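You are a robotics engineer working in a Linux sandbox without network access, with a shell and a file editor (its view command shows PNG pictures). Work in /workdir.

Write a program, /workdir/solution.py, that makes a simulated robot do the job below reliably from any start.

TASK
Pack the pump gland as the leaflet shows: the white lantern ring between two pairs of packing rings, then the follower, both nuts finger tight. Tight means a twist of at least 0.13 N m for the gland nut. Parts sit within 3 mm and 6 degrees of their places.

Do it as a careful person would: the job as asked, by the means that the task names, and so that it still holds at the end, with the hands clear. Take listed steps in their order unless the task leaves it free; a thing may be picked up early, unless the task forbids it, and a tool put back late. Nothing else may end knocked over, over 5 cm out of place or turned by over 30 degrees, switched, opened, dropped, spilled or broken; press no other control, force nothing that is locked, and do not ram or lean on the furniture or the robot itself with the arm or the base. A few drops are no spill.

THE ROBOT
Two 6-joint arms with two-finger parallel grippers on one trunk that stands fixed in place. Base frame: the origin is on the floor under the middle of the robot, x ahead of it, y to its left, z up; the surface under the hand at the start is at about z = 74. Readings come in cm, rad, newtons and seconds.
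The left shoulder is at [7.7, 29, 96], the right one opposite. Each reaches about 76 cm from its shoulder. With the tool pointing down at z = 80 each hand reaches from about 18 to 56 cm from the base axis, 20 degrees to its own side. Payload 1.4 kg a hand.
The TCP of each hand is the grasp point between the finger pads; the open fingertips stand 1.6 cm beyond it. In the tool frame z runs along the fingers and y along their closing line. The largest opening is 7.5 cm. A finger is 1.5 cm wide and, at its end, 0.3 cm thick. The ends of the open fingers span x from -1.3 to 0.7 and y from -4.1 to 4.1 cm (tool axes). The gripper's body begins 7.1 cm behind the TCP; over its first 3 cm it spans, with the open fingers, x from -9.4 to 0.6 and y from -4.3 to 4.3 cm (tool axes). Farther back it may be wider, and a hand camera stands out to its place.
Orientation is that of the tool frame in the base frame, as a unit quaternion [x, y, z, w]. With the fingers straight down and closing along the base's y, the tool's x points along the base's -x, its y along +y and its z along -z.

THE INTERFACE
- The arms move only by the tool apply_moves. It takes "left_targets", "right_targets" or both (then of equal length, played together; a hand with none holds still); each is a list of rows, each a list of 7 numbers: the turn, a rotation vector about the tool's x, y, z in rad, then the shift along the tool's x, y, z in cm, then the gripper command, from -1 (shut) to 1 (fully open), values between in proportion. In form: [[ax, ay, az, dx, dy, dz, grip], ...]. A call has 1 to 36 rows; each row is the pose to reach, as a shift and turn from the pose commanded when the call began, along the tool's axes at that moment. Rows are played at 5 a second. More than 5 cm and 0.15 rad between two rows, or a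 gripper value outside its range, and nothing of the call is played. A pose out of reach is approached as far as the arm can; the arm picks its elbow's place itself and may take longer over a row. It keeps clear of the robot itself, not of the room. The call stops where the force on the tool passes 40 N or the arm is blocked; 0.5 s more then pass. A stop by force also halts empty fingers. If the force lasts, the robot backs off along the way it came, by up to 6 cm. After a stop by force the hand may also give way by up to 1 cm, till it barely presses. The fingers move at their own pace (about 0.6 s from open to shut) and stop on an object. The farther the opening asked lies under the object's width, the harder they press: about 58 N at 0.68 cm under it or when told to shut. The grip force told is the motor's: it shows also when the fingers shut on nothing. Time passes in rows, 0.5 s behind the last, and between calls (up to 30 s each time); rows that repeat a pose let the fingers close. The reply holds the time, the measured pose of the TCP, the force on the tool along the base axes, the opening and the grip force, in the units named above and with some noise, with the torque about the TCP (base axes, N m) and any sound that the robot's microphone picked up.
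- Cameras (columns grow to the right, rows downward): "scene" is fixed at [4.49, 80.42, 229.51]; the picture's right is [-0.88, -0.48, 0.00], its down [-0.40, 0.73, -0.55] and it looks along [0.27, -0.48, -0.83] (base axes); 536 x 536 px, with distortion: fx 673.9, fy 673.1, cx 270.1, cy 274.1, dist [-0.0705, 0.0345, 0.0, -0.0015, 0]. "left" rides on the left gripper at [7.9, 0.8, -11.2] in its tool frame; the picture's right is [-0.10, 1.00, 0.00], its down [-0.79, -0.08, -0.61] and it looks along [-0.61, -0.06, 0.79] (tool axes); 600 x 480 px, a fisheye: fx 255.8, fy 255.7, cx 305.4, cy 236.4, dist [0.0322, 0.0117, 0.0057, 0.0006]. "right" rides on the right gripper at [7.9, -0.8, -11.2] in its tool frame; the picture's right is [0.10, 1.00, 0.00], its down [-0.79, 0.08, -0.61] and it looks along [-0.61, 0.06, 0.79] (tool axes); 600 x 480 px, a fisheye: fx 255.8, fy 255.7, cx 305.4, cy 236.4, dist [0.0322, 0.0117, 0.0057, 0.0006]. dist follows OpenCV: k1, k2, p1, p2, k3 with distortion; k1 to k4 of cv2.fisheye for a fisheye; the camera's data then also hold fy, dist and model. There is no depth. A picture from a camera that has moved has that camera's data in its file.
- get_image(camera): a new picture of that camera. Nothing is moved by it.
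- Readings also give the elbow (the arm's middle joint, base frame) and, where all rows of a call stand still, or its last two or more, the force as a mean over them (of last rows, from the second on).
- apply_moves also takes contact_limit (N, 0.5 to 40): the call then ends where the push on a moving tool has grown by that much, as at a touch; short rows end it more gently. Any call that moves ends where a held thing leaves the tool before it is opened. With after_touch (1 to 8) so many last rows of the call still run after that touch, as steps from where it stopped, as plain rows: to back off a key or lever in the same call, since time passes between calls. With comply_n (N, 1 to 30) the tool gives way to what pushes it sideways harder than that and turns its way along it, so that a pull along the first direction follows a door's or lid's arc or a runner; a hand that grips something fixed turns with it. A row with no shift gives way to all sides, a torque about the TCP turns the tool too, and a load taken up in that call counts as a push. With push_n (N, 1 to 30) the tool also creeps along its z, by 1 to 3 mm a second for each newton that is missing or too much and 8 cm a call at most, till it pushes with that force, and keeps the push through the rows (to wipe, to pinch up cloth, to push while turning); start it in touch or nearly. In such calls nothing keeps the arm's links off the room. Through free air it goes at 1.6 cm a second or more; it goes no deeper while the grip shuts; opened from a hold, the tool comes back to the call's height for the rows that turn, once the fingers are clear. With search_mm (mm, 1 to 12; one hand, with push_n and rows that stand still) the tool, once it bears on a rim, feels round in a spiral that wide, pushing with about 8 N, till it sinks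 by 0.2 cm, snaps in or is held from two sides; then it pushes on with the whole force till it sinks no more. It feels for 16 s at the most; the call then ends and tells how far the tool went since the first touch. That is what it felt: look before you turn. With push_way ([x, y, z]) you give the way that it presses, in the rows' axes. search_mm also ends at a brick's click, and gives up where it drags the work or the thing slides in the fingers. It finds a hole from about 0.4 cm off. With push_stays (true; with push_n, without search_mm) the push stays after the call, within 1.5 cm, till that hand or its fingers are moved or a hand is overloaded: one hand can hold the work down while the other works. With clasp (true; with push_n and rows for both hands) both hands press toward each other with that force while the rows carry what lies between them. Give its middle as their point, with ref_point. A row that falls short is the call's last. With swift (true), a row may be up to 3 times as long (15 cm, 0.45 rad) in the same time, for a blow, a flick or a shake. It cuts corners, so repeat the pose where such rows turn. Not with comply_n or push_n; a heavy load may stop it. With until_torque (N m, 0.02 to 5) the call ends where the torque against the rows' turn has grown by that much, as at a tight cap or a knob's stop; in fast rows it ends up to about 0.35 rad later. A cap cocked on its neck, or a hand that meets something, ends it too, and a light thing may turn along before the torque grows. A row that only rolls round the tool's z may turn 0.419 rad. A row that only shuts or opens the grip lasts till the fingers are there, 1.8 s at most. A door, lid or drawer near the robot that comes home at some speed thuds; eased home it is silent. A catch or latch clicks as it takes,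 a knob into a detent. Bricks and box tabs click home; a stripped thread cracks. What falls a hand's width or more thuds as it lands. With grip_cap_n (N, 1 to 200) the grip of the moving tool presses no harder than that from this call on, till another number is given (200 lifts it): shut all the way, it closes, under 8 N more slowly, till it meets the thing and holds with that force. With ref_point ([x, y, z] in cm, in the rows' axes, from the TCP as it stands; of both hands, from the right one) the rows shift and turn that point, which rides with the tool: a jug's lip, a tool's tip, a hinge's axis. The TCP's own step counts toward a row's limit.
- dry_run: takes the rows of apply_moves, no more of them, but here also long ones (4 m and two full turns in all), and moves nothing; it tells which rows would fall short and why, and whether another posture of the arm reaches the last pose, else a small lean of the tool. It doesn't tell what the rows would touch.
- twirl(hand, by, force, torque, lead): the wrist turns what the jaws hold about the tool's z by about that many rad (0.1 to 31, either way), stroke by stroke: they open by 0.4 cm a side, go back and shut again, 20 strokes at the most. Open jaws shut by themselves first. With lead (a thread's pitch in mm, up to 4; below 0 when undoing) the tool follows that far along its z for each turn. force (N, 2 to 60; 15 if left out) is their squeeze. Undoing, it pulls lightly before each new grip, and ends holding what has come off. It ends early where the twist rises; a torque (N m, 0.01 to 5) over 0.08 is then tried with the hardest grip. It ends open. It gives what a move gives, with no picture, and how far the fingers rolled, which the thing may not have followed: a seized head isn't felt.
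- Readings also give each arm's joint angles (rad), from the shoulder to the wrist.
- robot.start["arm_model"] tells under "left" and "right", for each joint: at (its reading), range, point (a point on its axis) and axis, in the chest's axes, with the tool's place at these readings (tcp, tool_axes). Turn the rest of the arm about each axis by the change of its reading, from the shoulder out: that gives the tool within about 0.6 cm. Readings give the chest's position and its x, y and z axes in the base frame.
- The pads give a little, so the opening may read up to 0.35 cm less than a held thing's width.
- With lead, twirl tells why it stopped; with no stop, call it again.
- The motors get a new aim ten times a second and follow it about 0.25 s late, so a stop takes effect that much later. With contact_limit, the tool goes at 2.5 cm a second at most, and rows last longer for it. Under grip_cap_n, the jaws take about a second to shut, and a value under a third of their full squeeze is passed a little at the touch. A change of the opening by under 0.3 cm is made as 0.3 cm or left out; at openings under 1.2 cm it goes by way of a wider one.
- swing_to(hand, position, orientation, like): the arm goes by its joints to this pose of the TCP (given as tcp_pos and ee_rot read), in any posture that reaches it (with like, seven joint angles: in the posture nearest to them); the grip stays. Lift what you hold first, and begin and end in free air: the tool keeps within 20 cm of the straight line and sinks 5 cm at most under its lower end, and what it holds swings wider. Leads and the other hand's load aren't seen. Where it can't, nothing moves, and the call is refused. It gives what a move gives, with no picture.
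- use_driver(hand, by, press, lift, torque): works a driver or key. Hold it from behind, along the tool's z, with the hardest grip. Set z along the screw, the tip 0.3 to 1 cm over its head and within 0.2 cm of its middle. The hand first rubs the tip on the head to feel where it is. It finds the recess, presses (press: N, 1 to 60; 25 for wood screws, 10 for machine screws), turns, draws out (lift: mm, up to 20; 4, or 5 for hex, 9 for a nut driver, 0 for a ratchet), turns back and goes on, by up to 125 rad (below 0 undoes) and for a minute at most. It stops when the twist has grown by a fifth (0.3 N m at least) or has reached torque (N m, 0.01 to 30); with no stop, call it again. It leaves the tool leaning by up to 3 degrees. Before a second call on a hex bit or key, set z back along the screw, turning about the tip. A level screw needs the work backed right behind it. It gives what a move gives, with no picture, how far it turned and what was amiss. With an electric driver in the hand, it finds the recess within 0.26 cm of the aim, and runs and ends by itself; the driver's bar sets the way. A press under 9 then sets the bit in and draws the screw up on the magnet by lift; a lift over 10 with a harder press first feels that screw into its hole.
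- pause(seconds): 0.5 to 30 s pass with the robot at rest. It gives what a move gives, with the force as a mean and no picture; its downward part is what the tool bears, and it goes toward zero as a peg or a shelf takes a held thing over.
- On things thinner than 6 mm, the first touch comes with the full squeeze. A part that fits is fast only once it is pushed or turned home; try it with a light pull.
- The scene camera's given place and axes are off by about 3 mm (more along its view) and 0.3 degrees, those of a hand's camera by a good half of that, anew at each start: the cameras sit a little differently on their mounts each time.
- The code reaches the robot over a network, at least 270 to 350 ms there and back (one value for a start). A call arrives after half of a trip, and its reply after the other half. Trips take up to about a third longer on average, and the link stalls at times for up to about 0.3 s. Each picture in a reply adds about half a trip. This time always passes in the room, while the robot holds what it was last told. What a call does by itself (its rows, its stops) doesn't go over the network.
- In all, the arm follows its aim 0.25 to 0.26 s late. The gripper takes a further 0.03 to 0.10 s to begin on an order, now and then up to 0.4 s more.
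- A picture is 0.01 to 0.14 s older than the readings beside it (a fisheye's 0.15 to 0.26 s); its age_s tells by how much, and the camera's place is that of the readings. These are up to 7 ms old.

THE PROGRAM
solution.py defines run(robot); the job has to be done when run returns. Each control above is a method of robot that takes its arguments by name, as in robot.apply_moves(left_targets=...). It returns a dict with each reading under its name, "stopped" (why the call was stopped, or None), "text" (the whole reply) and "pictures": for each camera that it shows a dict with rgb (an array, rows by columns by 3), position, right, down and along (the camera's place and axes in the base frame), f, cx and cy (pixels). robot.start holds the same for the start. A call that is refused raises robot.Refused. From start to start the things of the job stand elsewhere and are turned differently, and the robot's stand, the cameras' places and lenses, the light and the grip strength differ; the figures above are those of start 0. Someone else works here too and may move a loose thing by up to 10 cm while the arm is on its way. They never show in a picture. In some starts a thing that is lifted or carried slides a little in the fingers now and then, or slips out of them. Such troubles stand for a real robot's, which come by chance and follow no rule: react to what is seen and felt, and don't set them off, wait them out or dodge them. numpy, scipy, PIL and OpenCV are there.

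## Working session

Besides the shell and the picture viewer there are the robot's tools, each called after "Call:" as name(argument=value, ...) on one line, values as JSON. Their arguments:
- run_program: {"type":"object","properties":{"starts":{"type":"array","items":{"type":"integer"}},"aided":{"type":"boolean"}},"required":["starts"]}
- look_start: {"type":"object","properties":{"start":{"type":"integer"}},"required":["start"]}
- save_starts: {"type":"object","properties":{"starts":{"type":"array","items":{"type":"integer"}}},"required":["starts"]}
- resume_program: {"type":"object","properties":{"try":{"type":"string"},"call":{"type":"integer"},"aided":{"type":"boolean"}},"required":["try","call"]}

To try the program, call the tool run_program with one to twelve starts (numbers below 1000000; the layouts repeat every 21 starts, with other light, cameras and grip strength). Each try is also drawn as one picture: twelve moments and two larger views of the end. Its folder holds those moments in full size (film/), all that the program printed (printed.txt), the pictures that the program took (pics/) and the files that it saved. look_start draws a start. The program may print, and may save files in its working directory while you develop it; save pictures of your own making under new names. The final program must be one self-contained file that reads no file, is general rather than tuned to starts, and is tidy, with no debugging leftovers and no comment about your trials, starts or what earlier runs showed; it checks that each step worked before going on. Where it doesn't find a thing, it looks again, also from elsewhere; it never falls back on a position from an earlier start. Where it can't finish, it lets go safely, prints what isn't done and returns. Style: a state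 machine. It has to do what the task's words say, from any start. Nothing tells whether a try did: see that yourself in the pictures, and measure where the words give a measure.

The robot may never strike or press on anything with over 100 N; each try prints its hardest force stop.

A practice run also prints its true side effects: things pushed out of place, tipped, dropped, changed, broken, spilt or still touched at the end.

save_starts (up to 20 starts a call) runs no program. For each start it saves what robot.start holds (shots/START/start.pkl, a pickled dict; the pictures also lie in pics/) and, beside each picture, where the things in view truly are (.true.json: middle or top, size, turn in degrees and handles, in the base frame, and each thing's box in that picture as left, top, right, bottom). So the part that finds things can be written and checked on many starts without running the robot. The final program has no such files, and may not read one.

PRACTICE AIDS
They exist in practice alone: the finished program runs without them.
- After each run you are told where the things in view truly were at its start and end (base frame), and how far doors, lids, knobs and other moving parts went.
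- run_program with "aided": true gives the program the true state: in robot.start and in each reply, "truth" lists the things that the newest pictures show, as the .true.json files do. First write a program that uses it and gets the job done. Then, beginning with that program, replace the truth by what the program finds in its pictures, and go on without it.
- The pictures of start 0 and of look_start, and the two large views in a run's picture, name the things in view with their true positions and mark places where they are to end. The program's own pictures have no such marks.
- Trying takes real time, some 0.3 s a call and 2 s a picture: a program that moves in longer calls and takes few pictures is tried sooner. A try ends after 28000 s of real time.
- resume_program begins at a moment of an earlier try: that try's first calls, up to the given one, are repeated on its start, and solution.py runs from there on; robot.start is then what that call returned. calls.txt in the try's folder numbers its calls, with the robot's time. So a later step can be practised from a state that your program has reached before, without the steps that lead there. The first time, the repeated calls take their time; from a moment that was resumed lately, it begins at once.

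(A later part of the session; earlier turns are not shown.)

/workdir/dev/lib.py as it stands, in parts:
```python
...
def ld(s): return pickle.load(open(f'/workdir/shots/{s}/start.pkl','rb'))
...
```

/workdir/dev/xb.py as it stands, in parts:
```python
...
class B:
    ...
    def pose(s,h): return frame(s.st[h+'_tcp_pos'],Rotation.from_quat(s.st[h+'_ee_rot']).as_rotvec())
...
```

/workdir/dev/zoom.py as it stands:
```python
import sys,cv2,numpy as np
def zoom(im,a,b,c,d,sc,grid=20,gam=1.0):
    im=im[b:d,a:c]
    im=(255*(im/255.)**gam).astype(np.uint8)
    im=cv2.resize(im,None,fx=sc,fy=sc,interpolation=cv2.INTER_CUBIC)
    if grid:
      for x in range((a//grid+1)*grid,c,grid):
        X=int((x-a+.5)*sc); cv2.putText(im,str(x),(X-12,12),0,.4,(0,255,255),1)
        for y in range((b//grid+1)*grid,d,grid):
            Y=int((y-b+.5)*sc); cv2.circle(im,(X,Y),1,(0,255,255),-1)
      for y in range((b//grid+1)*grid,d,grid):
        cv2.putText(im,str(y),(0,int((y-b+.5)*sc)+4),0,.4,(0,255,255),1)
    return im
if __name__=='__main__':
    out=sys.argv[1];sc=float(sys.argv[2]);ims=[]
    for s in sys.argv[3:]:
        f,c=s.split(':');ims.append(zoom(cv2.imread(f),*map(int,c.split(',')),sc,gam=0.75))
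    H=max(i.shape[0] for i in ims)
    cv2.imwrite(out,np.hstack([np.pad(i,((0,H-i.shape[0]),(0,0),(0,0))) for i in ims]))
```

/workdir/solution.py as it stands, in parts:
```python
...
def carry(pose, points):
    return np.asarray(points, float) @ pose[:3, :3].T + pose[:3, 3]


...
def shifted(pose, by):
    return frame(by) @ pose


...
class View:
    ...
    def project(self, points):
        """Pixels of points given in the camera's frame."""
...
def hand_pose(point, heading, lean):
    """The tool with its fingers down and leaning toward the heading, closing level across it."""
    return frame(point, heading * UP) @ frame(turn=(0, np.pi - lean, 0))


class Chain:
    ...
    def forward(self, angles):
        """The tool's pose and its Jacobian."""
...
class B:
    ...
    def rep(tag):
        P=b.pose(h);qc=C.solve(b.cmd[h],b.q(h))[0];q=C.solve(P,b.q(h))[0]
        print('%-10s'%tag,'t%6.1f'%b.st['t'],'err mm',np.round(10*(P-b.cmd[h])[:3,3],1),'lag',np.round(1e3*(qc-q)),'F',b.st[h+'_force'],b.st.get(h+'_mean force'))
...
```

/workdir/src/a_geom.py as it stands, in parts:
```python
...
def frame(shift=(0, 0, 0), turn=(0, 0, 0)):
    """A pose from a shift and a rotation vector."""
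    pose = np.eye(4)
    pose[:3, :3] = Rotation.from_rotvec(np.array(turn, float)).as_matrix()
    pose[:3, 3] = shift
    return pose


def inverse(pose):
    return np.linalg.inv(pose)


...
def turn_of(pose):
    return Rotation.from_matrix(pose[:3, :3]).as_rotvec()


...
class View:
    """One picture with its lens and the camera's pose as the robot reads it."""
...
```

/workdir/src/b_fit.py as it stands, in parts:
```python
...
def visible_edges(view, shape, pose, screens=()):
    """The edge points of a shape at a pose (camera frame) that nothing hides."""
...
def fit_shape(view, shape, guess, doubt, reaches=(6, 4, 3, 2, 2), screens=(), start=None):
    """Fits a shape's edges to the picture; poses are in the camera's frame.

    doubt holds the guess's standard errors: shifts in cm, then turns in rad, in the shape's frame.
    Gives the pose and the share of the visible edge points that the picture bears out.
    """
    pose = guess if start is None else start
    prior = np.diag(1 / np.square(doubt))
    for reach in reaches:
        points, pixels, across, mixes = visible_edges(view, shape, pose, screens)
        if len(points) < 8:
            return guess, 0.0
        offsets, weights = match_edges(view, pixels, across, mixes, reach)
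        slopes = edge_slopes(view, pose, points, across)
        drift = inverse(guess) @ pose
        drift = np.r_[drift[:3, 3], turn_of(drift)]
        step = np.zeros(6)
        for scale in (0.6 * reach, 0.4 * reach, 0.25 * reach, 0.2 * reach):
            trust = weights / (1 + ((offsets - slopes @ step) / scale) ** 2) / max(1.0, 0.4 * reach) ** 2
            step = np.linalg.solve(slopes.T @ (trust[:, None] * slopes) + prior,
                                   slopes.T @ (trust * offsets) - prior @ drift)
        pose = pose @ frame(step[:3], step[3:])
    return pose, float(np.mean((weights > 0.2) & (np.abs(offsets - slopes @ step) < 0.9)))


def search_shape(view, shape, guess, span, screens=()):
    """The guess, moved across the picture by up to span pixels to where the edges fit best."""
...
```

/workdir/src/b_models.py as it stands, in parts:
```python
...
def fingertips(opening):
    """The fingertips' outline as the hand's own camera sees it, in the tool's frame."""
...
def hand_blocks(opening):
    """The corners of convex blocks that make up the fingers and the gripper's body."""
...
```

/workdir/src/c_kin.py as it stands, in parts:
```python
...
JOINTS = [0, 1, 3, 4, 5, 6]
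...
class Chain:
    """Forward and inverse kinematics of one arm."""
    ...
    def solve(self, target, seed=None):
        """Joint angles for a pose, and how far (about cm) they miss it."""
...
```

View /workdir/tmp/m.png

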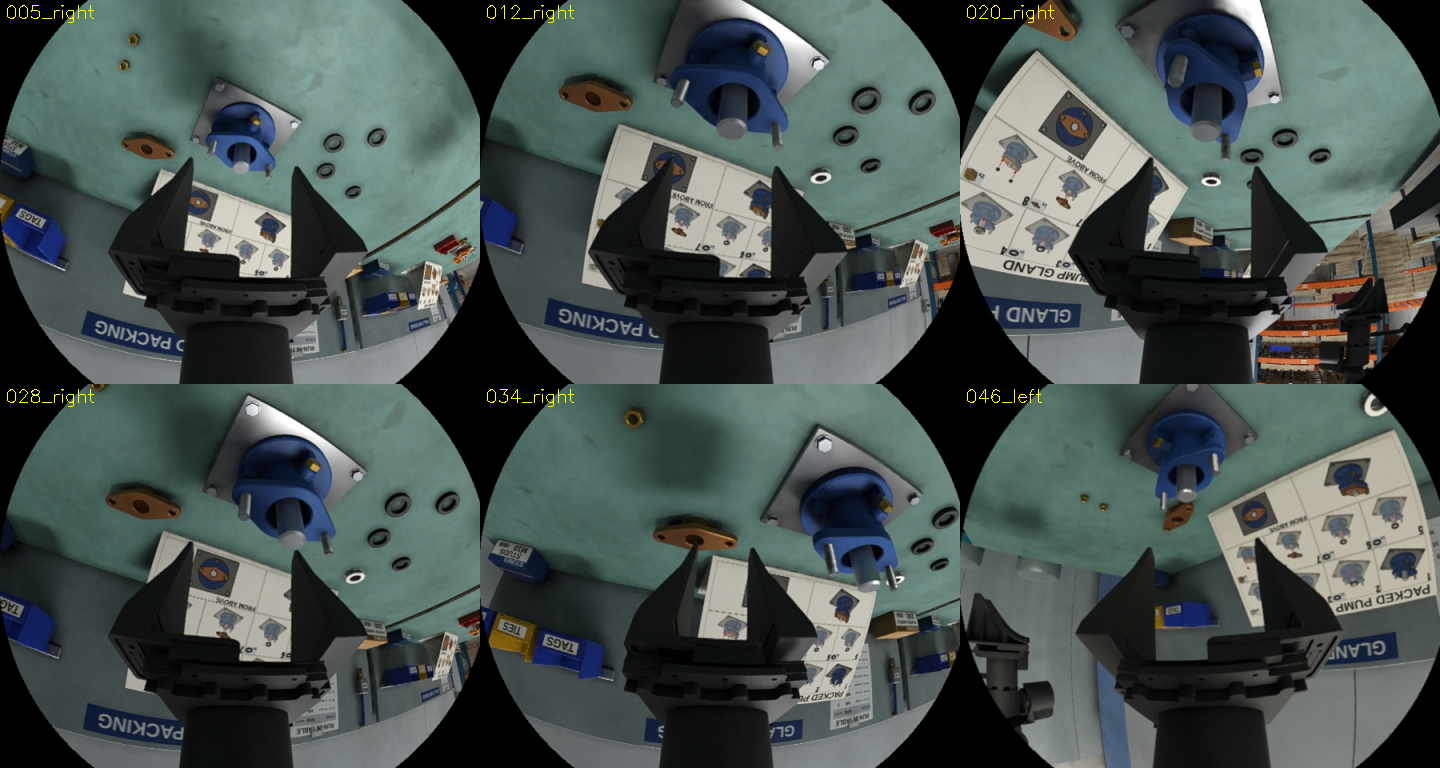

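```bash
cd /workdir && cat >> dev/lib.py <<'E'
def truth_of(s):
    T={}
    for f in glob.glob(f'/workdir/shots/{s}/pics/*.true.json'):
        for t in json.load(open(f))['things']: T[(t['name'],tuple(t['centre']))]=t
    return [t for k,t in sorted(T.items())]
E
cat > tmp/l.py <<'E'
exec(open('dev/lib.py').read())
for s in range(20):
    print(s,' | '.join(f"{t['name'].split()[-1][:3] if t['name'][0]=='g' else t['name'][:3]} {t['centre'][0]:.0f},{t['centre'][1]:.0f}"+(f" y{t['yaw']:.0f}" if 'foll' in t['name'] else '') for t in truth_of(s)))
st=ld(6)
print(st.keys()); print(st['arm_model']['right']); print(st['text'][:1500])
E
python tmp/l.py
```

```text
0 fol 58,-23 y-81 | nut 56,-35 | nut 61,-41 | lan 53,13 | pac 38,6 | pac 46,28 | pac 53,3 | pac 65,2
1 fol 58,-32 y-116 | nut 40,-40 | nut 46,-24 | lan 57,15 | pac 43,10 | pac 46,3 | pac 49,22 | pac 64,12
2 fol 60,-34 y-41 | nut 38,-18 | nut 45,-36 | lan 56,17 | pac 40,-3 | pac 46,18 | pac 53,27 | pac 62,5
3 fol 64,-35 y-83 | nut 41,-36 | nut 48,-21 | lan 56,10 | pac 43,20 | pac 46,4 | pac 56,20 | pac 64,2
4 fol 60,-25 y-99 | nut 36,-28 | nut 50,-33 | lan 57,16 | pac 34,6 | pac 48,16 | pac 58,6 | pac 59,28
5 fol 57,-26 y-42 | nut 42,-35 | nut 47,-24 | lan 54,4 | pac 36,14 | pac 43,7 | pac 46,23 | pac 52,14
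6 fol 66,-26 y-80 | nut 46,-34 | nut 51,-34 | lan 65,17 | pac 41,15 | pac 48,7 | pac 54,11 | pac 56,23
7 fol 56,-33 y-103 | nut 35,-35 | nut 42,-31 | lan 52,2 | pac 42,3 | pac 45,20 | pac 60,11 | pac 60,28
8 fol 55,-26 y-87 | nut 43,-30 | nut 48,-23 | lan 59,1 | pac 39,18 | pac 42,9 | pac 52,8 | pac 56,17
9 fol 56,-22 y-108 | nut 43,-19 | nut 55,-33 | lan 49,3 | pac 46,12 | pac 46,22 | pac 60,14 | pac 68,11
10 fol 59,-30 y-61 | nut 37,-36 | nut 42,-20 | lan 59,3 | pac 45,18 | pac 46,3 | pac 54,10 | pac 55,17
11 fol 59,-26 y-103 | nut 43,-27 | nut 44,-34 | lan 56,16 | pac 35,9 | pac 37,-3 | pac 46,14 | pac 63,0
12 fol 64,-35 y-89 | nut 49,-40 | nut 51,-27 | lan 56,8 | pac 43,12 | pac 53,17 | pac 55,24 | pac 63,7
13 fol 60,-36 y-47 | nut 44,-38 | nut 48,-23 | lan 55,10 | pac 35,5 | pac 40,20 | pac 56,26 | pac 66,-4
14 fol 57,-34 y-92 | nut 49,-23 | nut 51,-30 | lan 54,3 | pac 41,8 | pac 47,21 | pac 55,27 | pac 64,12
15 fol 63,-23 y-81 | nut 42,-25 | nut 56,-33 | lan 55,11 | pac 42,10 | pac 48,4 | pac 56,19 | pac 68,4
16 fol 62,-37 y-43 | nut 40,-18 | nut 55,-27 | lan 50,3 | pac 34,4 | pac 43,23 | pac 53,13 | pac 64,13
17 fol 58,-39 y-71 | nut 35,-38 | nut 38,-25 | lan 56,7 | pac 38,16 | pac 40,3 | pac 45,21 | pac 61,15
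18 fol 63,-29 y-81 | nut 44,-41 | nut 56,-26 | lan 55,11 | pac 43,18 | pac 43,-2 | pac 56,27 | pac 62,14
19 fol 59,-41 y-81 | nut 42,-37 | nut 56,-30 | lan 46,-8 | pac 39,1 | pac 44,10 | pac 51,-1 | pac 63,1
dict_keys(['stopped', 'text', 't', 'left_tcp_pos', 'left_ee_rot', 'left_force', 'left_wrist_torque', 'left_gripper_width', 'left_grasp_force', 'left_joint angles', 'left_elbow', 'right_tcp_pos', 'right_ee_rot', 'right_force', 'right_wrist_torque', 'right_gripper_width', 'right_grasp_force', 'right_joint angles', 'right_elbow', 'chest position', 'chest axes', 'pictures', 'arm_model'])
{'at': [0.69499, 0.14085, 0.0, 1.531, 1.46171, 1.55195, 0.68173], 'range': [[-2.58309, 3.01942], [-1.53589, 2.05949], [0.0, 0.0], [0.03491, 3.05433], [-1.53589, 1.53589], [0.03491, 3.10669], [-2.05949, 2.05949]], 'point': [[6.0, -30.0, -4.09], [7.53, -28.72, 0.0], [7.53, -28.72, 0.0], [10.38, -26.34, 26.14], [29.57, -10.35, 29.64], [32.65, -7.78, 22.27], [29.59, -10.24, 18.71]], 'axis': [[0.0, 0.0, 1.0], [-0.6404, 0.768, 0.0], [0.0, 0.0, 0.0], [-0.6404, 0.768, 0.0], [-0.6404, 0.768, 0.0], [-0.768, -0.6404, -0.008], [-0.0059, 0.0196, -0.9998]], 'slides': [False, False, False, False, False, False, False], 'tcp': [25.11, -10.04, 5.63], 'tool_axes': [[-0.9999, -0.0134, 0.0057], [-0.0133, 0.9997, 0.0197], [-0.0059, 0.0196, -0.9998]]}
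t: 0.0
left_tcp_pos: [29.64, 15.65, 101.61]
left_ee_rot: [0.008, 1.0, -0.001, 0.007]
left_force: [-0.2, -0.4, -0.9]
left_wrist_torque: [-0.01, -0.01, -0.04]
left_gripper_width: 7.49
left_grasp_force: 0.1
left_joint angles: [0.476, 0.162, 0.0, 1.503, 1.464, 1.576, 0.461]
left_elbow: [11.58, 27.1, 122.01]
right_tcp_pos: [25.13, -10.04, 101.61]
right_ee_rot: [-0.007, 1.0, 0.01, -0.003]
right_force: [0.4, -0.2, 0.6]
right_wrist_torque: [0.02, 0.05, 0.03]
right_gripper_width: 7.49
right_grasp_force: 0.1
right_joint angles: [0.695, 0.141, 0.0, 1.531, 1.463, 1.552, 0.682]
right_elbow: [10.41, -26.3, 122.09]
chest position: [-0.0, 0.01, 96.01]
chest axes: [[1.0, 0.0, 0.0], [0.0, 1.0, 0.0], [0.0, 0.0, 1.0]]
```

```bash
cd /workdir && cat > tmp/h.py <<'E'
exec(open('dev/lib.py').read())
for s in range(20):
    st=ld(s); print(s,st['chest position'],{t['foot_top_z'][0] for t in truth_of(s)},st['pictures']['scene']['position'],st['pictures']['scene']['rgb'].shape, np.round(st['pictures']['scene']['f']), st['pictures']['left']['rgb'].shape,np.round(st['pictures']['left']['f']))
E
python tmp/h.py; python dev/zoom.py tmp/z.png 3 runs/003_start6/pics/046_left.png:0,230,200,470 runs/003_start6/pics/051_scene.png:150,200,450,480
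```

```text
0 [-0.01, 0.0, 96.0] {74.0} [  4.49  80.42 229.51] (536, 536, 3) 674.0 (480, 600, 3) 256.0
1 [-0.01, 0.0, 95.99] {74.0} [ 41.07 -82.05 139.9 ] (536, 536, 3) 502.0 (480, 600, 3) 256.0
2 [0.01, -0.0, 96.01] {74.0} [ 25.09  63.49 168.44] (536, 536, 3) 603.0 (480, 600, 3) 256.0
3 [-0.0, -0.01, 96.01] {74.0} [ 30.96 -75.55 150.73] (536, 536, 3) 564.0 (480, 600, 3) 256.0
4 [0.0, -0.0, 96.01] {74.0} [  3.82 -63.58 197.33] (536, 536, 3) 674.0 (480, 600, 3) 256.0
5 [-0.01, 0.0, 96.0] {74.0} [ 26.97 -72.03 138.4 ] (536, 536, 3) 535.0 (480, 600, 3) 256.0
6 [-0.0, 0.01, 96.01] {74.0} [ 15.91 -61.21 151.53] (536, 536, 3) 592.0 (480, 600, 3) 256.0
7 [-0.01, 0.0, 96.01] {74.0} [   2.66 -103.25  156.07] (536, 536, 3) 674.0 (480, 600, 3) 256.0
8 [0.0, -0.01, 96.01] {74.0} [ 29.2  -70.67 145.77] (536, 536, 3) 486.0 (480, 600, 3) 256.0
9 [0.01, -0.01, 95.99] {74.0} [ 26.56 -58.27 157.68] (536, 536, 3) 558.0 (480, 600, 3) 256.0
10 [0.0, 0.01, 95.99] {74.0} [ 14.08  54.78 171.4 ] (536, 536, 3) 500.0 (480, 600, 3) 256.0
11 [-0.01, 0.0, 96.0] {74.0} [ 41.29 -67.23 162.59] (536, 536, 3) 490.0 (480, 600, 3) 256.0
12 [0.0, 0.02, 95.99] {74.0} [ -2.45 -69.7  142.94] (536, 536, 3) 466.0 (480, 600, 3) 256.0
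13 [0.0, 0.01, 96.0] {74.0} [  7.74 -71.66 197.95] (536, 536, 3) 674.0 (480, 600, 3) 256.0
14 [-0.0, 0.0, 96.01] {74.0} [ 11.53 -94.5  177.14] (536, 536, 3) 674.0 (480, 600, 3) 256.0
15 [0.0, -0.01, 95.98] {74.0} [ 28.28 -71.76 149.13] (536, 536, 3) 497.0 (480, 600, 3) 256.0
16 [-0.0, 0.01, 95.99] {74.0} [ 33.08 -71.53 162.03] (536, 536, 3) 498.0 (480, 600, 3) 256.0
17 [0.01, -0.0, 96.01] {74.0} [ 31.9  -59.44 171.72] (536, 536, 3) 555.0 (480, 600, 3) 256.0
18 [0.01, -0.0, 96.01] {74.0} [ 26.28 -59.19 165.94] (536, 536, 3) 612.0 (480, 600, 3) 256.0
19 [0.01, -0.03, 96.0] {74.0} [ 25.89 -83.99 142.7 ] (536, 536, 3) 561.0 (480, 600, 3) 256.0
```

View /workdir/tmp/z.png

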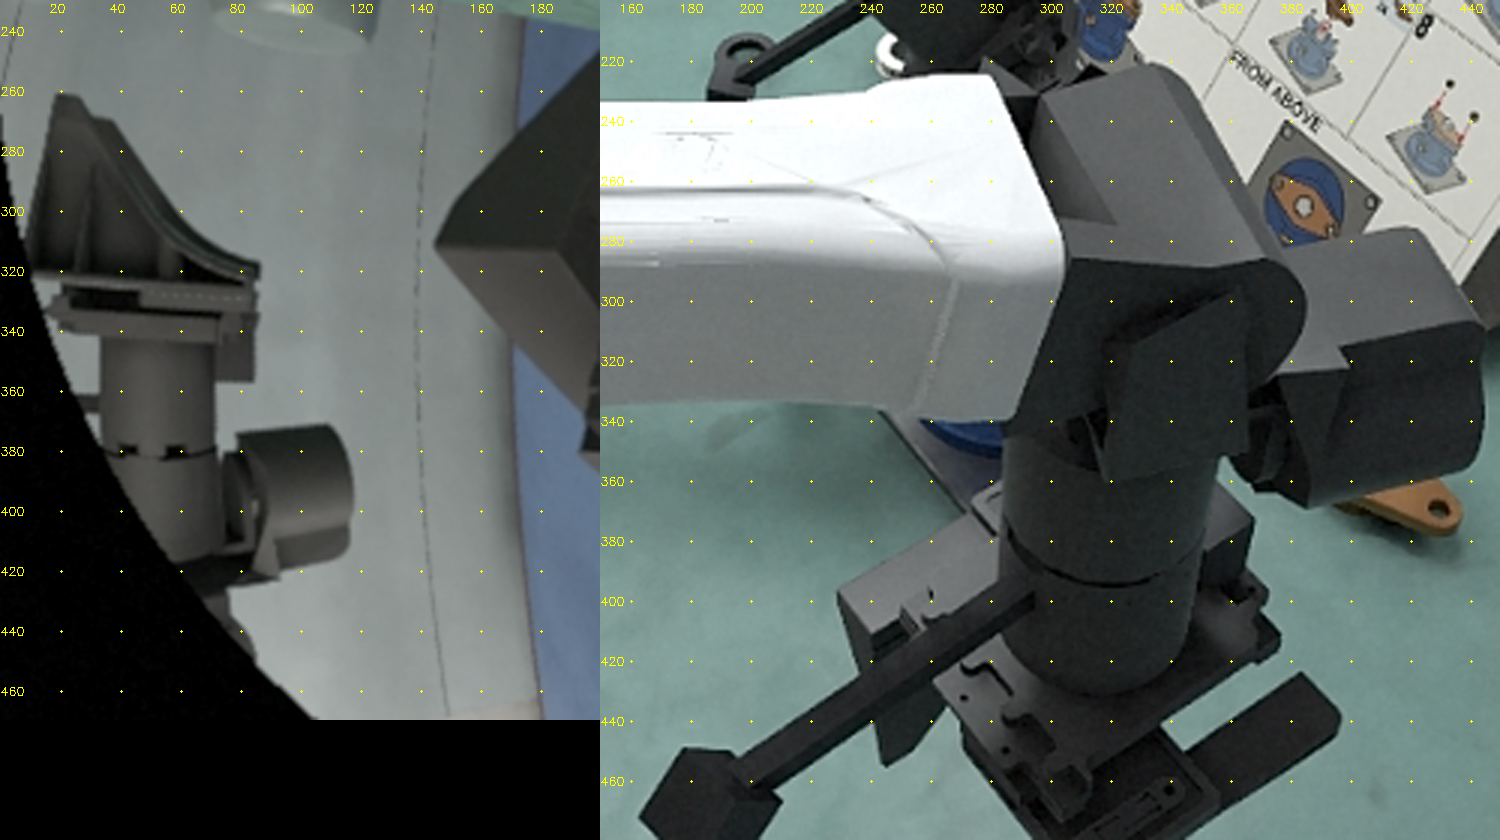

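```bash
cd /workdir && cat > tmp/dq.py <<'E'
exec(open('dev/lib.py').read())
W=frame((54.0,-9.81,74))
for run in ('003','004'):
    log=pickle.load(open(f'runs/{run}_start6/log.pkl','rb'))
    st=ld(6);ch={h:Chain(st['arm_model'][h],frame(st['chest position'])) for h in ('left','right')}
    for i,e in enumerate(log):
        if e['tag']=='look' and e['h']!='scene':
            h=e['h'];rep=e['rep'];v=View(rep['pictures'][h])
            T=frame(rep[h+'_tcp_pos'],Rotation.from_quat(rep[h+'_ee_rot']).as_rotvec())
            T0=frame(st[h+'_tcp_pos'],Rotation.from_quat(st[h+'_ee_rot']).as_rotvec())
            mount=inverse(T0)@View(st['pictures'][h]).pose
            T=v.pose@inverse(mount)
            g=inverse(v.pose)@W
            g2=search_shape(v,PUMP,g,14)
            P,sh=fit_shape(v,PUMP,g,[1,1,1,.05,.05,.05],(12,8,6,4,3,2,2),start=g2)
            Tt=W@inverse(P)@inverse(mount)
            q=np.array(rep[h+'_joint angles'])[JOINTS]
            q0,_=ch[h].solve(T,q);q1,_=ch[h].solve(Tt,q)
            S=inverse(T)@Tt
            print(run,i,h,'%.2f'%sh,T[:3,3].round(0),'q',q.round(1),'dq',(1000*(q1-q0)).round(0),'skew',S[:3,3],(1000*turn_of(S)).round(0))
E
python tmp/dq.py
```

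```text
Traceback (most recent call last):
  File "/workdir/tmp/dq.py", line 7, in <module>
    if e['tag']=='look' and e['h']!='scene':
       ~^^^^^^^
TypeError: tuple indices must be integers or slices, not str
```

```bash
cd /workdir && python - <<'E'
import pickle
for r in ('003','004'):
    log=pickle.load(open(f'runs/{r}_start6/log.pkl','rb'))
    print(len(log),[ (type(e),[type(x).__name__ for x in e]) for e in log[:6]])
    print([e[0] if isinstance(e,tuple) else e['tag'] for e in log])
E
```

```text
41 [(<class 'tuple'>, ['str', 'dict']), (<class 'tuple'>, ['str', 'dict']), (<class 'tuple'>, ['str', 'dict']), (<class 'tuple'>, ['str', 'dict']), (<class 'tuple'>, ['str', 'dict']), (<class 'tuple'>, ['str', 'dict'])]
['move', 'move', 'move', 'look', 'move', 'move', 'look', 'move', 'move', 'look', 'move', 'move', 'look', 'move', 'move', 'look', 'move', 'move', 'look', 'move', 'move', 'look', 'look', 'move', 'look', 'move', 'look', 'move', 'move', 'move', 'look', 'move', 'move', 'look', 'move', 'move', 'look', 'move', 'move', 'look', 'look']
133 [(<class 'dict'>, ['str', 'str', 'str', 'str', 'str']), (<class 'dict'>, ['str', 'str', 'str', 'str', 'str']), (<class 'dict'>, ['str', 'str', 'str', 'str', 'str']), (<class 'dict'>, ['str', 'str', 'str', 'str', 'str']), (<class 'dict'>, ['str', 'str', 'str', 'str', 'str']), (<class 'dict'>, ['str', 'str', 'str', 'str', 'str'])]
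['', '', 'hys', 'hys', 'hys', 'hys', 'hys', 'hys', 'hys', 'hys', 'look', 'hys', 'hys', 'hys', 'hys', 'hys', 'hys', 'hys', 'hys', 'look', 'hys', 'hys', 'hys', 'hys', 'hys', 'hys', 'hys', 'hys', 'look', 'hys', 'hys', 'hys', 'hys', 'hys', 'hys', 'hys', 'hys', 'look', 'hys', 'hys', 'hys', 'hys', '', '', 'hys', 'hys', 'hys', 'hys', 'hys', 'hys', 'hys', 'hys', 'look', 'hys', 'hys', 'hys', 'hys', 'hys', 'hys', 'hys', 'hys', 'look', 'hys', 'hys', 'hys', 'hys', 'hys', 'hys', 'hys', 'hys', 'look', 'hys', 'hys', 'hys', 'hys', 'hys', 'hys', 'hys', 'hys', 'look', 'hys', 'hys', 'hys', 'hys', '', '', 'packing ring0', '', 'packing ring0', '', 'packing ring0', '', '', 'lantern ring2', '', 'lantern ring2', '', 'lantern ring2', '', '', 'gland follower5', '', 'gland follower5', '', 'gland follower5', '', '', 'gland nut6', '', 'gland nut6', '', 'gland nut6', '', '', 'gland nut7', '', 'gland nut7', '', 'gland nut7', '', '', '', 'fing', 'fing', 'fing', '', 'fing', 'fing', 'fing', '', 'fing', 'fing', 'fing']
```

```bash
cd /workdir && cat > tmp/dq.py <<'E'
exec(open('dev/lib.py').read())
W=frame((54.0,-9.81,74))
for run in ('003','004'):
    log=pickle.load(open(f'runs/{run}_start6/log.pkl','rb'))
    st=ld(6);ch={h:Chain(st['arm_model'][h],frame(st['chest position'])) for h in ('left','right')}
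    last=st
    for i,e in enumerate(log):
        rep=e[1] if isinstance(e,tuple) else e['rep']
        last={**last,**rep}
        for h in ('left','right'):
          if h in (rep.get('pictures') or {}):
            v=View(rep['pictures'][h])
            T0=frame(st[h+'_tcp_pos'],Rotation.from_quat(st[h+'_ee_rot']).as_rotvec())
            mount=inverse(T0)@View(st['pictures'][h]).pose
            T=v.pose@inverse(mount)
            g=inverse(v.pose)@W
            g2=search_shape(v,PUMP,g,14)
            P,sh=fit_shape(v,PUMP,g,[1,1,1,.05,.05,.05],(12,8,6,4,3,2,2),start=g2)
            if sh<.6: continue
            Tt=W@inverse(P)@inverse(mount)
            q=np.array(last[h+'_joint angles'])[JOINTS]
            q0,_=ch[h].solve(T,q);q1,_=ch[h].solve(Tt,q)
            S=inverse(T)@Tt
            print(run,i,h[0],'%.2f'%sh,T[:3,3].round(0),'q',q.round(1),'dq',(1000*(q1-q0)).round(0),'skew',S[:3,3],(1000*turn_of(S)).round(0))
E
python tmp/dq.py
```

```text
003 3 r 0.89 [ 45. -14.  98.] q [0.4 0.6 1.  1.4 1.6 0. ] dq [ 16.  20. -34.  26.  17.  -9.] skew [-0.04  0.35 -0.01] [ 14.  12. -25.]
003 6 r 0.85 [ 50. -12.  94.] q [0.4 0.7 1.1 1.  1.6 0. ] dq [ 16.  15. -23.  20.  19.  -9.] skew [0.04 0.39 0.08] [ 14.  12. -24.]
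003 9 r 0.77 [ 54. -10.  91.] q [0.4 0.8 1.  0.9 1.6 0. ] dq [ 14.  13. -17.  19.  24. -10.] skew [0.18 0.28 0.15] [ 18.  14. -23.]
003 12 r 0.84 [ 54. -10.  92.] q [0.4 0.8 1.  0.9 1.7 0.4] dq [  9.  15. -22.  19.  19. -13.] skew [0.13 0.09 0.09] [ 18.   3. -24.]
003 15 r 0.81 [ 54. -10.  90.] q [ 0.3  0.8  1.1  0.9  1.2 -0.6] dq [ 15.  12. -12.  14.  25. -10.] skew [0.07 0.31 0.41] [  5.  26. -19.]
003 18 r 0.87 [ 54. -10.  91.] q [0.5 0.7 1.2 0.8 2.  0.7] dq [ 11.   9.  -7.   5.  23. -12.] skew [0.22 0.09 0.06] [ 15. -10. -25.]
003 21 r 0.84 [ 54. -15.  90.] q [ 0.3  0.8  1.   1.   1.6 -0. ] dq [ 15.   8. -11.  13.  24.  -7.] skew [0.09 0.34 0.06] [ 18.  10. -21.]
003 24 r 0.84 [ 46. -20.  97.] q [0.2 0.6 1.1 1.3 1.6 0. ] dq [ 19.  12. -19.  17.  22.  -3.] skew [0.02 0.41 0.01] [ 19.   9. -22.]
003 26 r 0.83 [ 54. -24.  86.] q [ 0.1  0.7  1.4  0.6  1.6 -0. ] dq [16.  4. -5.  8. 19. -8.] skew [0.1  0.42 0.06] [ 12.   8. -22.]
003 36 l 0.82 [50. -4. 97.] q [ 0.7  0.8  0.9  0.9  1.6 -0. ] dq [-13.  21. -28.  24. -19. -15.] skew [0.25 0.46 0.31] [12. 17.  5.]
003 39 l 0.90 [ 54. -10.  91.] q [ 0.7  1.   0.7  0.7  1.6 -0. ] dq [-16.  26. -34.  27. -24. -21.] skew [0.49 0.71 0.41] [13. 19.  9.]
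004 10 r 0.82 [53. -6. 90.] q [0.5 0.9 0.9 1.  1.6 0.1] dq [  8.  19. -31.  25.  19. -13.] skew [0.09 0.03 0.14] [ 17.  12. -21.]
004 19 r 0.81 [53. -6. 90.] q [0.5 0.9 0.9 1.  1.6 0. ] dq [ 14.  21. -32.  28.  24. -11.] skew [0.18 0.31 0.17] [ 19.  16. -25.]
004 28 r 0.86 [55. -6. 91.] q [ 0.4  0.9  0.9  0.9  1.6 -0. ] dq [ 16.  18. -21.  21.  27.  -8.] skew [0.29 0.37 0.3 ] [ 20.  18. -22.]
004 37 r 0.85 [54. -6. 91.] q [0.5 0.9 0.8 1.  1.6 0. ] dq [  8.  17. -25.  21.  20. -13.] skew [0.15 0.06 0.2 ] [ 16.  13. -21.]
004 52 l 0.84 [ 52. -10.  89.] q [0.7 1.  0.7 0.7 1.6 0. ] dq [-17.  26. -36.  28. -22. -21.] skew [0.37 0.74 0.42] [11. 19.  8.]
004 61 l 0.84 [ 53. -10.  90.] q [0.7 1.  0.7 0.7 1.6 0. ] dq [-10.  28. -37.  30. -18. -19.] skew [0.5  0.37 0.46] [12. 21. 11.]
004 70 l 0.87 [ 55. -10.  92.] q [ 0.7  1.   0.7  0.6  1.5 -0. ] dq [ -9.  27. -34.  29. -18. -17.] skew [0.59 0.32 0.45] [13. 21. 10.]
004 79 l 0.89 [ 54. -10.  91.] q [ 0.7  1.   0.7  0.7  1.6 -0. ] dq [-16.  28. -37.  28. -24. -22.] skew [0.47 0.71 0.42] [13. 18.  9.]
004 93 l 0.89 [65. 17. 85.] q [0.2 1.  0.9 0.6 1.6 0. ] dq [  1.   5. -40.  56.  20.  -3.] skew [-0.07  0.3  -0.64] [-19.  21.   4.]
004 95 l 0.76 [65. 17. 81.] q [ 0.2  1.1  1.   0.4  1.4 -0.2] dq [ -6.  15. -44.  45.  -6. -13.] skew [-0.09  0.34 -0.21] [ 6. 14.  5.]
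004 100 r 0.75 [ 65. -27.  85.] q [ 0.1  1.   0.9  0.6  1.6 -0. ] dq [-19. -50.  67. -14.  13. -30.] skew [ 0.42 -1.44 -1.02] [ 23.   5. -15.]
004 102 r 1.00 [ 66. -26.  82.] q [0.1 1.  1.  0.4 1.8 0.3] dq [ 4. -3. 16. -8.  2. -9.] skew [0.37 0.12 0.04] [  0.   3. -13.]
004 104 r 0.70 [ 66. -26.  80.] q [ 0.   1.   1.1  0.4  1.4 -0.3] dq [21. -2.  1. 12. 44.  1.] skew [0.13 0.6  0.04] [ 26.  22. -14.]
004 107 r 0.89 [ 46. -33.  83.] q [-0.1  0.5  1.8  0.5  1.6  0. ] dq [17.  8. -5.  4. 11. -6.] skew [0.1  0.48 0.2 ] [  6.   8. -22.]
004 109 r 0.86 [ 46. -34.  80.] q [-0.1  0.5  1.9  0.3  1.7  0.3] dq [ 12.   6.  -9.   4.  15. -13.] skew [-0.05  0.22  0.05] [ 10.  -2. -25.]
004 114 r 0.84 [ 51. -34.  84.] q [-0.1  0.6  1.6  0.6  1.6 -0. ] dq [  7.   4.   0.  -2.   6. -12.] skew [0.06 0.17 0.16] [  3.   2. -18.]
004 116 r 0.75 [ 51. -34.  80.] q [-0.1  0.7  1.6  0.4  1.7  0.3] dq [15.  7. -8. 12. 17.  4.] skew [0.25 0.37 0.04] [ 13.   6. -11.]
004 118 r 0.64 [ 51. -34.  77.] q [-0.1  0.7  1.8  0.1  1.4 -0.3] dq [19.  3. -0.  7. 25.  3.] skew [0.16 0.5  0.14] [ 13.  16. -13.]
004 122 l 0.84 [35. 10. 94.] q [ 0.5  0.1  1.9  0.8  1.1 -0.9] dq [-15.   3.   5.   2. -16. -10.] skew [ 0.35  0.05 -0.01] [ 8. -7. -7.]
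004 123 r 0.80 [34. -8. 92.] q [0.6 0.5 1.5 1.2 1.6 0.6] dq [ 11.  10. -16.   9.  29. -11.] skew [-0.18 -0.04  0.04] [ 26. -13. -22.]
004 126 l 0.84 [35. 10. 94.] q [ 0.5  0.1  1.9  0.8  1.1 -0.9] dq [-14.   4.   8.  -4. -16. -11.] skew [0.37 0.08 0.1 ] [ 7. -8. -5.]
004 130 l 0.84 [35. 10. 94.] q [ 0.5  0.1  1.9  0.8  1.1 -0.9] dq [-15.   7.   3.   1. -17. -13.] skew [0.34 0.12 0.06] [ 9. -7. -5.]
004 131 r 0.71 [34. -8. 92.] q [ 0.7  0.5  1.4  1.2  1.6 -0.1] dq [ 10.  11. -14.   9.  28.  -4.] skew [-0.12 -0.14  0.02] [ 27.   8. -14.]
```

```bash
cd /workdir && python - <<'E'
import re
s=open('src/b_fit.py').read()
s=s.replace('''    doubt holds the guess's standard errors: shifts in cm, then turns in rad, in the shape's frame.
''','''    doubt holds the guess's standard errors (shifts in cm, then turns in rad, in the shape's
    frame), or their covariance.
''')
s=s.replace("    prior = np.diag(1 / np.square(doubt))\n","    prior = np.linalg.inv(doubt if np.ndim(doubt) == 2 else np.diag(np.square(doubt)))\n")
open('src/b_fit.py','w').write(s)
E
cat > src/d_hand.py <<'E'


# -------------------------------------------------------------------- a hand

FULL_OPENING = 7.5
FRICTION = np.array([9, 27, 20, 17, 17, 15]) * 1e-3     # how far each joint trails its command
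BACKLASH = np.array([4, 0, 0, 0, 2.5, 2.5]) * 1e-3      # play between motor and link, either way
DEAD_BAND = np.array([0.5, 2, 3, 1, 1, 2]) * 1e-3       # steps too small to try


class Trouble(Exception):
    """A step that went wrong."""


def read_pose(reply, name):
    return frame(reply[name + "_tcp_pos"], Rotation.from_quat(reply[name + "_ee_rot"]).as_rotvec())


class Hand:
    """One arm: its readings, its command, and how the true arm differs from both."""

    def __init__(self, robot, name):
        self.robot, self.name = robot, name
        start = robot.start
        chest = frame(start["chest position"], Rotation.from_matrix(np.array(start["chest axes"]).T).as_rotvec())
        self.chain = Chain(start["arm_model"][name], chest)
        self.shoulder = self.chain.points[0]
        self.given_mount = inverse(read_pose(start, name)) @ View(start["pictures"][name]).pose
        self.mount = self.given_mount
        self.offset, self.slack = np.zeros(6), np.zeros(6)
        self.lag = np.array([-FRICTION, FRICTION])
        self.motors = self.chain.home
        self.note(start)
        self.aim, self.command, self.grip = read_pose(start, name), self.motors, 1.0

    @property
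    def angles(self):
        return self.motors + self.offset + self.slack

    @property
    def pose(self):
        return self.chain.forward(self.angles)[0]

    def locate(self, pose, seed):
        motors = self.chain.solve(pose, seed)[0]
        self.slack = np.clip(self.slack - (motors - self.motors), -BACKLASH, BACKLASH)
        self.motors = motors

    def note(self, reply):
        self.reply = reply
        self.opening = reply[self.name + "_gripper_width"]
        self.locate(read_pose(reply, self.name), np.array(reply[self.name + "_joint angles"])[JOINTS])

    def solve(self, pose, seed=None):
        angles, miss = self.chain.solve(pose, self.angles if seed is None else seed)
        if miss > 0.3:
            raise Trouble(f"the {self.name} hand can't reach {np.round(pose[:3, 3])}")
        return angles

    def commands(self, path):
        """Joint commands that lead along a path in spite of friction and backlash."""
        at, command, way, rows = self.angles, self.motors, np.zeros(6), []
        for goal in path:
            moving = np.abs(goal - at) > DEAD_BAND
            way = np.where(moving, np.sign(goal - at), way)
            ahead = goal - self.offset + way * BACKLASH + np.where(way > 0, self.lag[1], self.lag[0])
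            at, command = np.where(moving, goal, at), np.where(moving, ahead, command)
            rows.append(np.clip(command, self.chain.low, self.chain.high))
        return rows, way

    def play(self, commands, **options):
        """Sends joint commands as rows of tool poses; gives the reason of a stop, if any."""
        poses, last = [], self.command
        for command in commands:
            step = inverse(self.chain.forward(last)[0]) @ self.chain.forward(command)[0]
            count = int(max(np.linalg.norm(step[:3, 3]) / 4.5, np.linalg.norm(turn_of(step)) / 0.135)) + 1
            poses += [self.chain.forward(last + (command - last) * (i + 1) / count)[0] for i in range(count)]
            last = command
        for first in range(0, len(poses), 36):
            chunk = poses[first:first + 36]
            steps = [inverse(self.aim) @ pose for pose in chunk]
            rows = [[*map(float, turn_of(step)), *map(float, step[:3, 3]), self.grip] for step in steps]
            reply = self.robot.apply_moves(**{self.name + "_targets": rows}, **options)
            self.note(reply)
            self.aim, self.command = chunk[-1], last
            if reply["stopped"]:
                return reply["stopped"]
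        return None

    def follow(self, waypoints, pace=1.0, free=True, **options):
        """Goes through joint waypoints; in free air it also learns how far the joints trail."""
        path, last = [], self.angles
        for goal in waypoints:
            step = inverse(self.chain.forward(last)[0]) @ self.chain.forward(goal)[0]
            count = int(max(np.linalg.norm(step[:3, 3]) / 4, np.linalg.norm(turn_of(step)) / 0.12) / pace) + 1
            path += [last + (goal - last) * (i + 1) / count for i in range(count)]
            before, last = path[-2] if len(path) > 1 else last, goal
        path[-1:] = [before + (last - before) * share for share in (0.6, 0.9, 1.0, 1.0)]
        commands, way = self.commands(path)
        began = self.motors
        stopped = self.play(commands, **options)
        if stopped:
            raise Trouble(f"the {self.name} arm was stopped: {stopped}")
        if free:
            for joint in np.flatnonzero(way * (self.motors - began) > 0.006):
                side, trail = int(way[joint] > 0), (self.command - self.motors)[joint]
                self.lag[side, joint] += 0.4 * np.clip(trail - self.lag[side, joint], -0.015, 0.015)

    def move(self, *poses, **options):
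        waypoints = []
        for pose in poses:
            waypoints.append(self.solve(pose, waypoints[-1] if waypoints else None))
        self.follow(waypoints, **options)

    def nudge(self, point, shift, turn=(0, 0, 0), **options):
        """A small shift of a point that rides with the tool. The elbow, which sticks, is left out."""
        pose, jacobian = self.chain.forward(self.angles)
        jacobian[:3] += np.cross(jacobian[3:].T, point - pose[:3, 3]).T
        weights = np.array([30, 30, 10, 15, 15, 60])
        effort = np.diag([30, 15, 1e5, 5, 5, 5])
        step = np.linalg.lstsq(np.r_[jacobian * weights[:, None], effort],
                               np.r_[weights * np.r_[shift, turn], np.zeros(6)], rcond=None)[0]
        self.follow([self.angles + step], **options)

    def open_to(self, opening, **options):
        self.grip = float(np.clip(2 * opening / FULL_OPENING - 1, -1, 1))
        self.play([self.command] * 2, **options)

    def picture(self):
        """A new picture from this hand, with the fingers blocked out."""
        view = View(self.robot.get_image(camera=self.name)["pictures"][self.name])
        self.locate(view.pose @ inverse(self.given_mount), self.motors)
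        return view

    def block_fingers(self, view):
        for block in hand_blocks(self.opening):
            edges = (block[:, None, None] + np.linspace(0, 1, 5)[:, None] * (block[None, :, None] - block[:, None, None]))
            pixels = view.project(carry(inverse(self.mount), edges.reshape(-1, 3)))
            outline = cv2.convexHull(np.rint(pixels).astype(np.int32))
            cv2.fillConvexPoly(view.blocked, outline, 1)
            cv2.polylines(view.blocked, [outline], True, 1, 3)

    def calibrate(self, view):
        """Finds how the camera sits on the hand from the fingertips in its picture."""
        tips, guess = fingertips(self.opening), inverse(self.given_mount)
        tool, share = fit_shape(view, tips, guess, [0.2, 0.2, 0.2, 0.003, 0.003, 0.003],
                                start=search_shape(view, tips, guess, 8))
        return inverse(tool), share

    def doubt_about(self, pose, joint_doubt):
        """The covariance, in its own frame, of a fixed thing's pose as this hand knows it."""
        tool, jacobian = self.chain.forward(self.angles)
        jacobian[:3] += np.cross(jacobian[3:].T, pose[:3, 3] - tool[:3, 3]).T
        spread = np.r_[pose[:3, :3].T @ jacobian[:3], pose[:3, :3].T @ jacobian[3:]] * joint_doubt
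        return spread @ spread.T + np.diag(np.square([0.03] * 3 + [0.001] * 3))

    def believe(self, pose):
        """Takes the pose as the tool's true one."""
        self.offset = self.offset + self.chain.solve(pose, self.angles)[0] - self.angles
E
cat > dev/harness.py <<'E'


# ---- dev harness
import pickle, time, os
np.set_printoptions(precision=2, suppress=True, linewidth=200)
D = np.radians
class Spy:
    def __init__(s, robot, n=0):
        s.robot = robot; s.start = robot.start; s.log = []; s.n = n; s.t = 0; s.truth = {}
        s.keep(robot.start)
    def keep(s, rep):
        s.t = rep.get('t', s.t)
        if rep.get('truth'): s.last_truth = rep['truth']
    def __getattr__(s, name):
        f = getattr(s.robot, name)
        if not callable(f): return f
        def call(**kw):
            rep = f(**kw); s.n += 1; s.keep(rep)
            s.log.append((s.n, name, kw, {k: v for k, v in rep.items() if k != 'pictures'}))
            if rep.get('stopped'): print('STOPPED', s.n, rep['text'])
            return rep
        return call
    def save(s): pickle.dump(s.log, open('log.pkl', 'wb'))
def draw(view,items,sc=3,pad=12,box=None,gam=0.75):
    P=[visible_edges(view,it[0],it[1],it[2] if len(it)>2 else ())[1] for it in items]
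    A=np.concatenate(P+[np.array([[300.,200.]])]);h,w=view.rgb.shape[:2]
    if box is None:
        a,b=np.maximum(A.min(0)-pad,0).astype(int);c,d=np.minimum(A.max(0)+pad,(w,h)).astype(int)
    else: a,b,c,d=box
    im=(255*(view.rgb[b:d,a:c,::-1]/255)**gam).astype(np.uint8)
    im=cv2.resize(im,None,fx=sc,fy=sc,interpolation=cv2.INTER_CUBIC)
    for p,col in zip(P,[(0,255,255),(0,0,255),(255,0,255),(0,255,0)]*5):
        for u in p: cv2.circle(im,tuple(np.rint((u-(a,b)+.5)*sc*16-8).astype(int)),14,col,-1,cv2.LINE_AA,4)
    return im
E
cat > dev/x1.py <<'E'

TABLE=74.0
CORNER=np.array([FINGER_X,0,1.6])
def grasp(point,heading,lean,back=0.2):
    P=hand_pose((0,0,0),heading,lean)
    return shifted(P,np.array(point)-back*np.array([np.cos(heading),np.sin(heading),0])-carry(P,CORNER))
def run(robot):
    R=Spy(robot)
    try: body(R)
    finally: R.save()
def body(R):
    print(os.getcwd(),os.listdir('/workdir'))
    L,Rh=Hand(R,'left'),Hand(R,'right')
    things=R.start['truth'];things=things['things'] if isinstance(things,dict) else things
    print(things)
    pump=frame((54.0,-9.81,74))
    def look(h,tag,jd=0.006,span=0):
        v=h.picture();h.block_fingers(v)
        g=inverse(h.pose@h.mount)@pump
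        P,sh=fit_shape(v,PUMP,g,h.doubt_about(pump,jd),(12,8,6,4,3,2,2) if span else (6,4,3,2,2),start=search_shape(v,PUMP,g,span) if span else None)
        n=len(visible_edges(v,PUMP,P)[0]);before=h.pose
        if sh>.5 and n>40: h.believe(pump@inverse(P)@inverse(h.mount))
        v.eye=h.pose@h.mount;v.items=[(PUMP,inverse(v.eye)@pump)];v.tag=f'{R.n:03d}_{tag}'
        print(v.tag,'t',R.t,'pump %.2f n%d'%(sh,n),'jump',h.pose[:3,3]-before[:3,3],'off',(1000*h.offset).round(0),'slack',(1000*h.slack).round(0),'open',h.opening)
        return v
    def show(v): cv2.imwrite('o_'+v.tag+'.jpg',draw(v,v.items,box=(150,20,450,260)))
    def fit(v,shape,pose,doubt,span=0):
        g=inverse(v.eye)@pose
        P,sh=fit_shape(v,shape,g,doubt,start=search_shape(v,shape,g,span) if span else None,screens=[(PUMP[5:],inverse(v.eye)@pump)] if pose[2,3]>80 else ())
        v.items.append((shape,P));show(v)
        W=v.eye@P;print('   fit %.2f'%sh,W[:3,3],'tilt',np.degrees(W[:2,2]));return W
    for h in (L,Rh):
        h.mount,sh=h.calibrate(View(R.start['pictures'][h.name]));print('mount',sh,(inverse(h.given_mount)@h.mount)[:3,3])
    Rh.move(hand_pose((28,-42,100),D(-20),D(10)))
    L.move(hand_pose((45,0,96),D(-35),D(30)))
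    show(look(L,'first',0.025,14))
    rings=[t for t in things if t['name']=='packing ring'];lan=[t for t in things if t['name']=='lantern ring']
    order=rings[:2]+lan+rings[2:]
    lean=D(40)
    for k,t in enumerate(order):
        shape=LANTERN if 'lant' in t['name'] else PACKING
        W=frame((*t['centre'][:2],74));head=np.arctan2(W[1,3]-30,W[0,3]-6)
        L.grip=0.8
        G=grasp(W[:3,3],head,lean)
        L.move(shifted(G,(-3*np.cos(head),-3*np.sin(head),14)),shifted(G,(0,0,4)))
        v=look(L,'hover');W=fit(v,shape,W,[1,1,.3,.01,.01,.01],12)
        G=grasp(W[:3,3],head,lean)
        L.move(shifted(G,(0,0,1.5)),shifted(G,(0,0,-0.7)),pace=.3,free=False)
        print('   down: corner',carry(L.pose,CORNER),'force',L.reply['left_force'],'trail',(1000*(L.command-L.motors)).round(0))
        v=look(L,'down');W=fit(v,shape,W,[.5,.5,.3,.01,.01,.01],6)
        print('   corner',carry(L.pose,CORNER),'inhand',(inverse(L.pose)@W)[:3,3])
        L.open_to(0,grip_cap_n=[10,30,20,60,20][k]);print('   shut',L.opening,L.reply['left_grasp_force'])
        v=look(L,'shut');W=fit(v,shape,W,[.2,.2,.1,.01,.01,.01],6)
        H=inverse(L.pose)@W;print('   inhand',H[:3,3])
        hp=D(-30)
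        def at(z):
            P=hand_pose((0,0,0),hp,lean);return shifted(P,pump[:3,3]+(0,0,z)-(P@H)[:3,3])
        L.move(shifted(G,(-1*np.cos(head),-1*np.sin(head),4)),shifted(G,(-3*np.cos(head),-3*np.sin(head),14)),at(14),at(SHAFT_TOP+1.5))
        for i in range(4):
            v=look(L,'over');W=fit(v,shape,L.pose@H,[.1,.05,.1,.02,.02,.02]);print('   inhand',(inverse(L.pose)@W)[:3,3])
            e=pump[:3,3]+(0,0,SHAFT_TOP+0.6)-W[:3,3];print('   err',e)
            if np.linalg.norm(e[:2])<.08 and abs(e[2])<.3: break
            L.nudge(W[:3,3],e);print('   moved to err',pump[:3,3]+(0,0,SHAFT_TOP+0.6)-(L.pose@H)[:3,3],(1000*L.lag).round(0).tolist())
        W=L.pose@H
        L.nudge(W[:3,3],(0,0,-1.6),pace=.15,free=False)
        v=look(L,'on');W=fit(v,shape,L.pose@H,[.1,.05,.1,.02,.02,.02]);print('   rel',W[:3,3]-pump[:3,3],L.reply['left_force'])
        if k%2:
            L.move(at(FLANGE_TOP+0.4),pace=.2,free=False)
            v=look(L,'low');W=fit(v,shape,L.pose@H,[.1,.05,.1,.02,.02,.02]);print('   rel',W[:3,3]-pump[:3,3],L.reply['left_force'])
        L.open_to(6);print(L.reply['text'])
        v=look(L,'open');show(v);print([(t['name'],t['centre'],t['tilt']) for t in (R.last_truth['things'] if isinstance(R.last_truth,dict) else R.last_truth) if 'ring' in t['name']])
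        L.move(shifted(at(15),(-2,1,0)))
    L.move(hand_pose((28,42,100),D(20),D(10)))
    Rh.move(hand_pose((50,-12,92),D(23),D(12)))
    show(look(Rh,'end',0.025,14))
E
cat src/*.py dev/harness.py dev/x1.py > solution.py && python -c "import solution"
```

```text
(no output)
```

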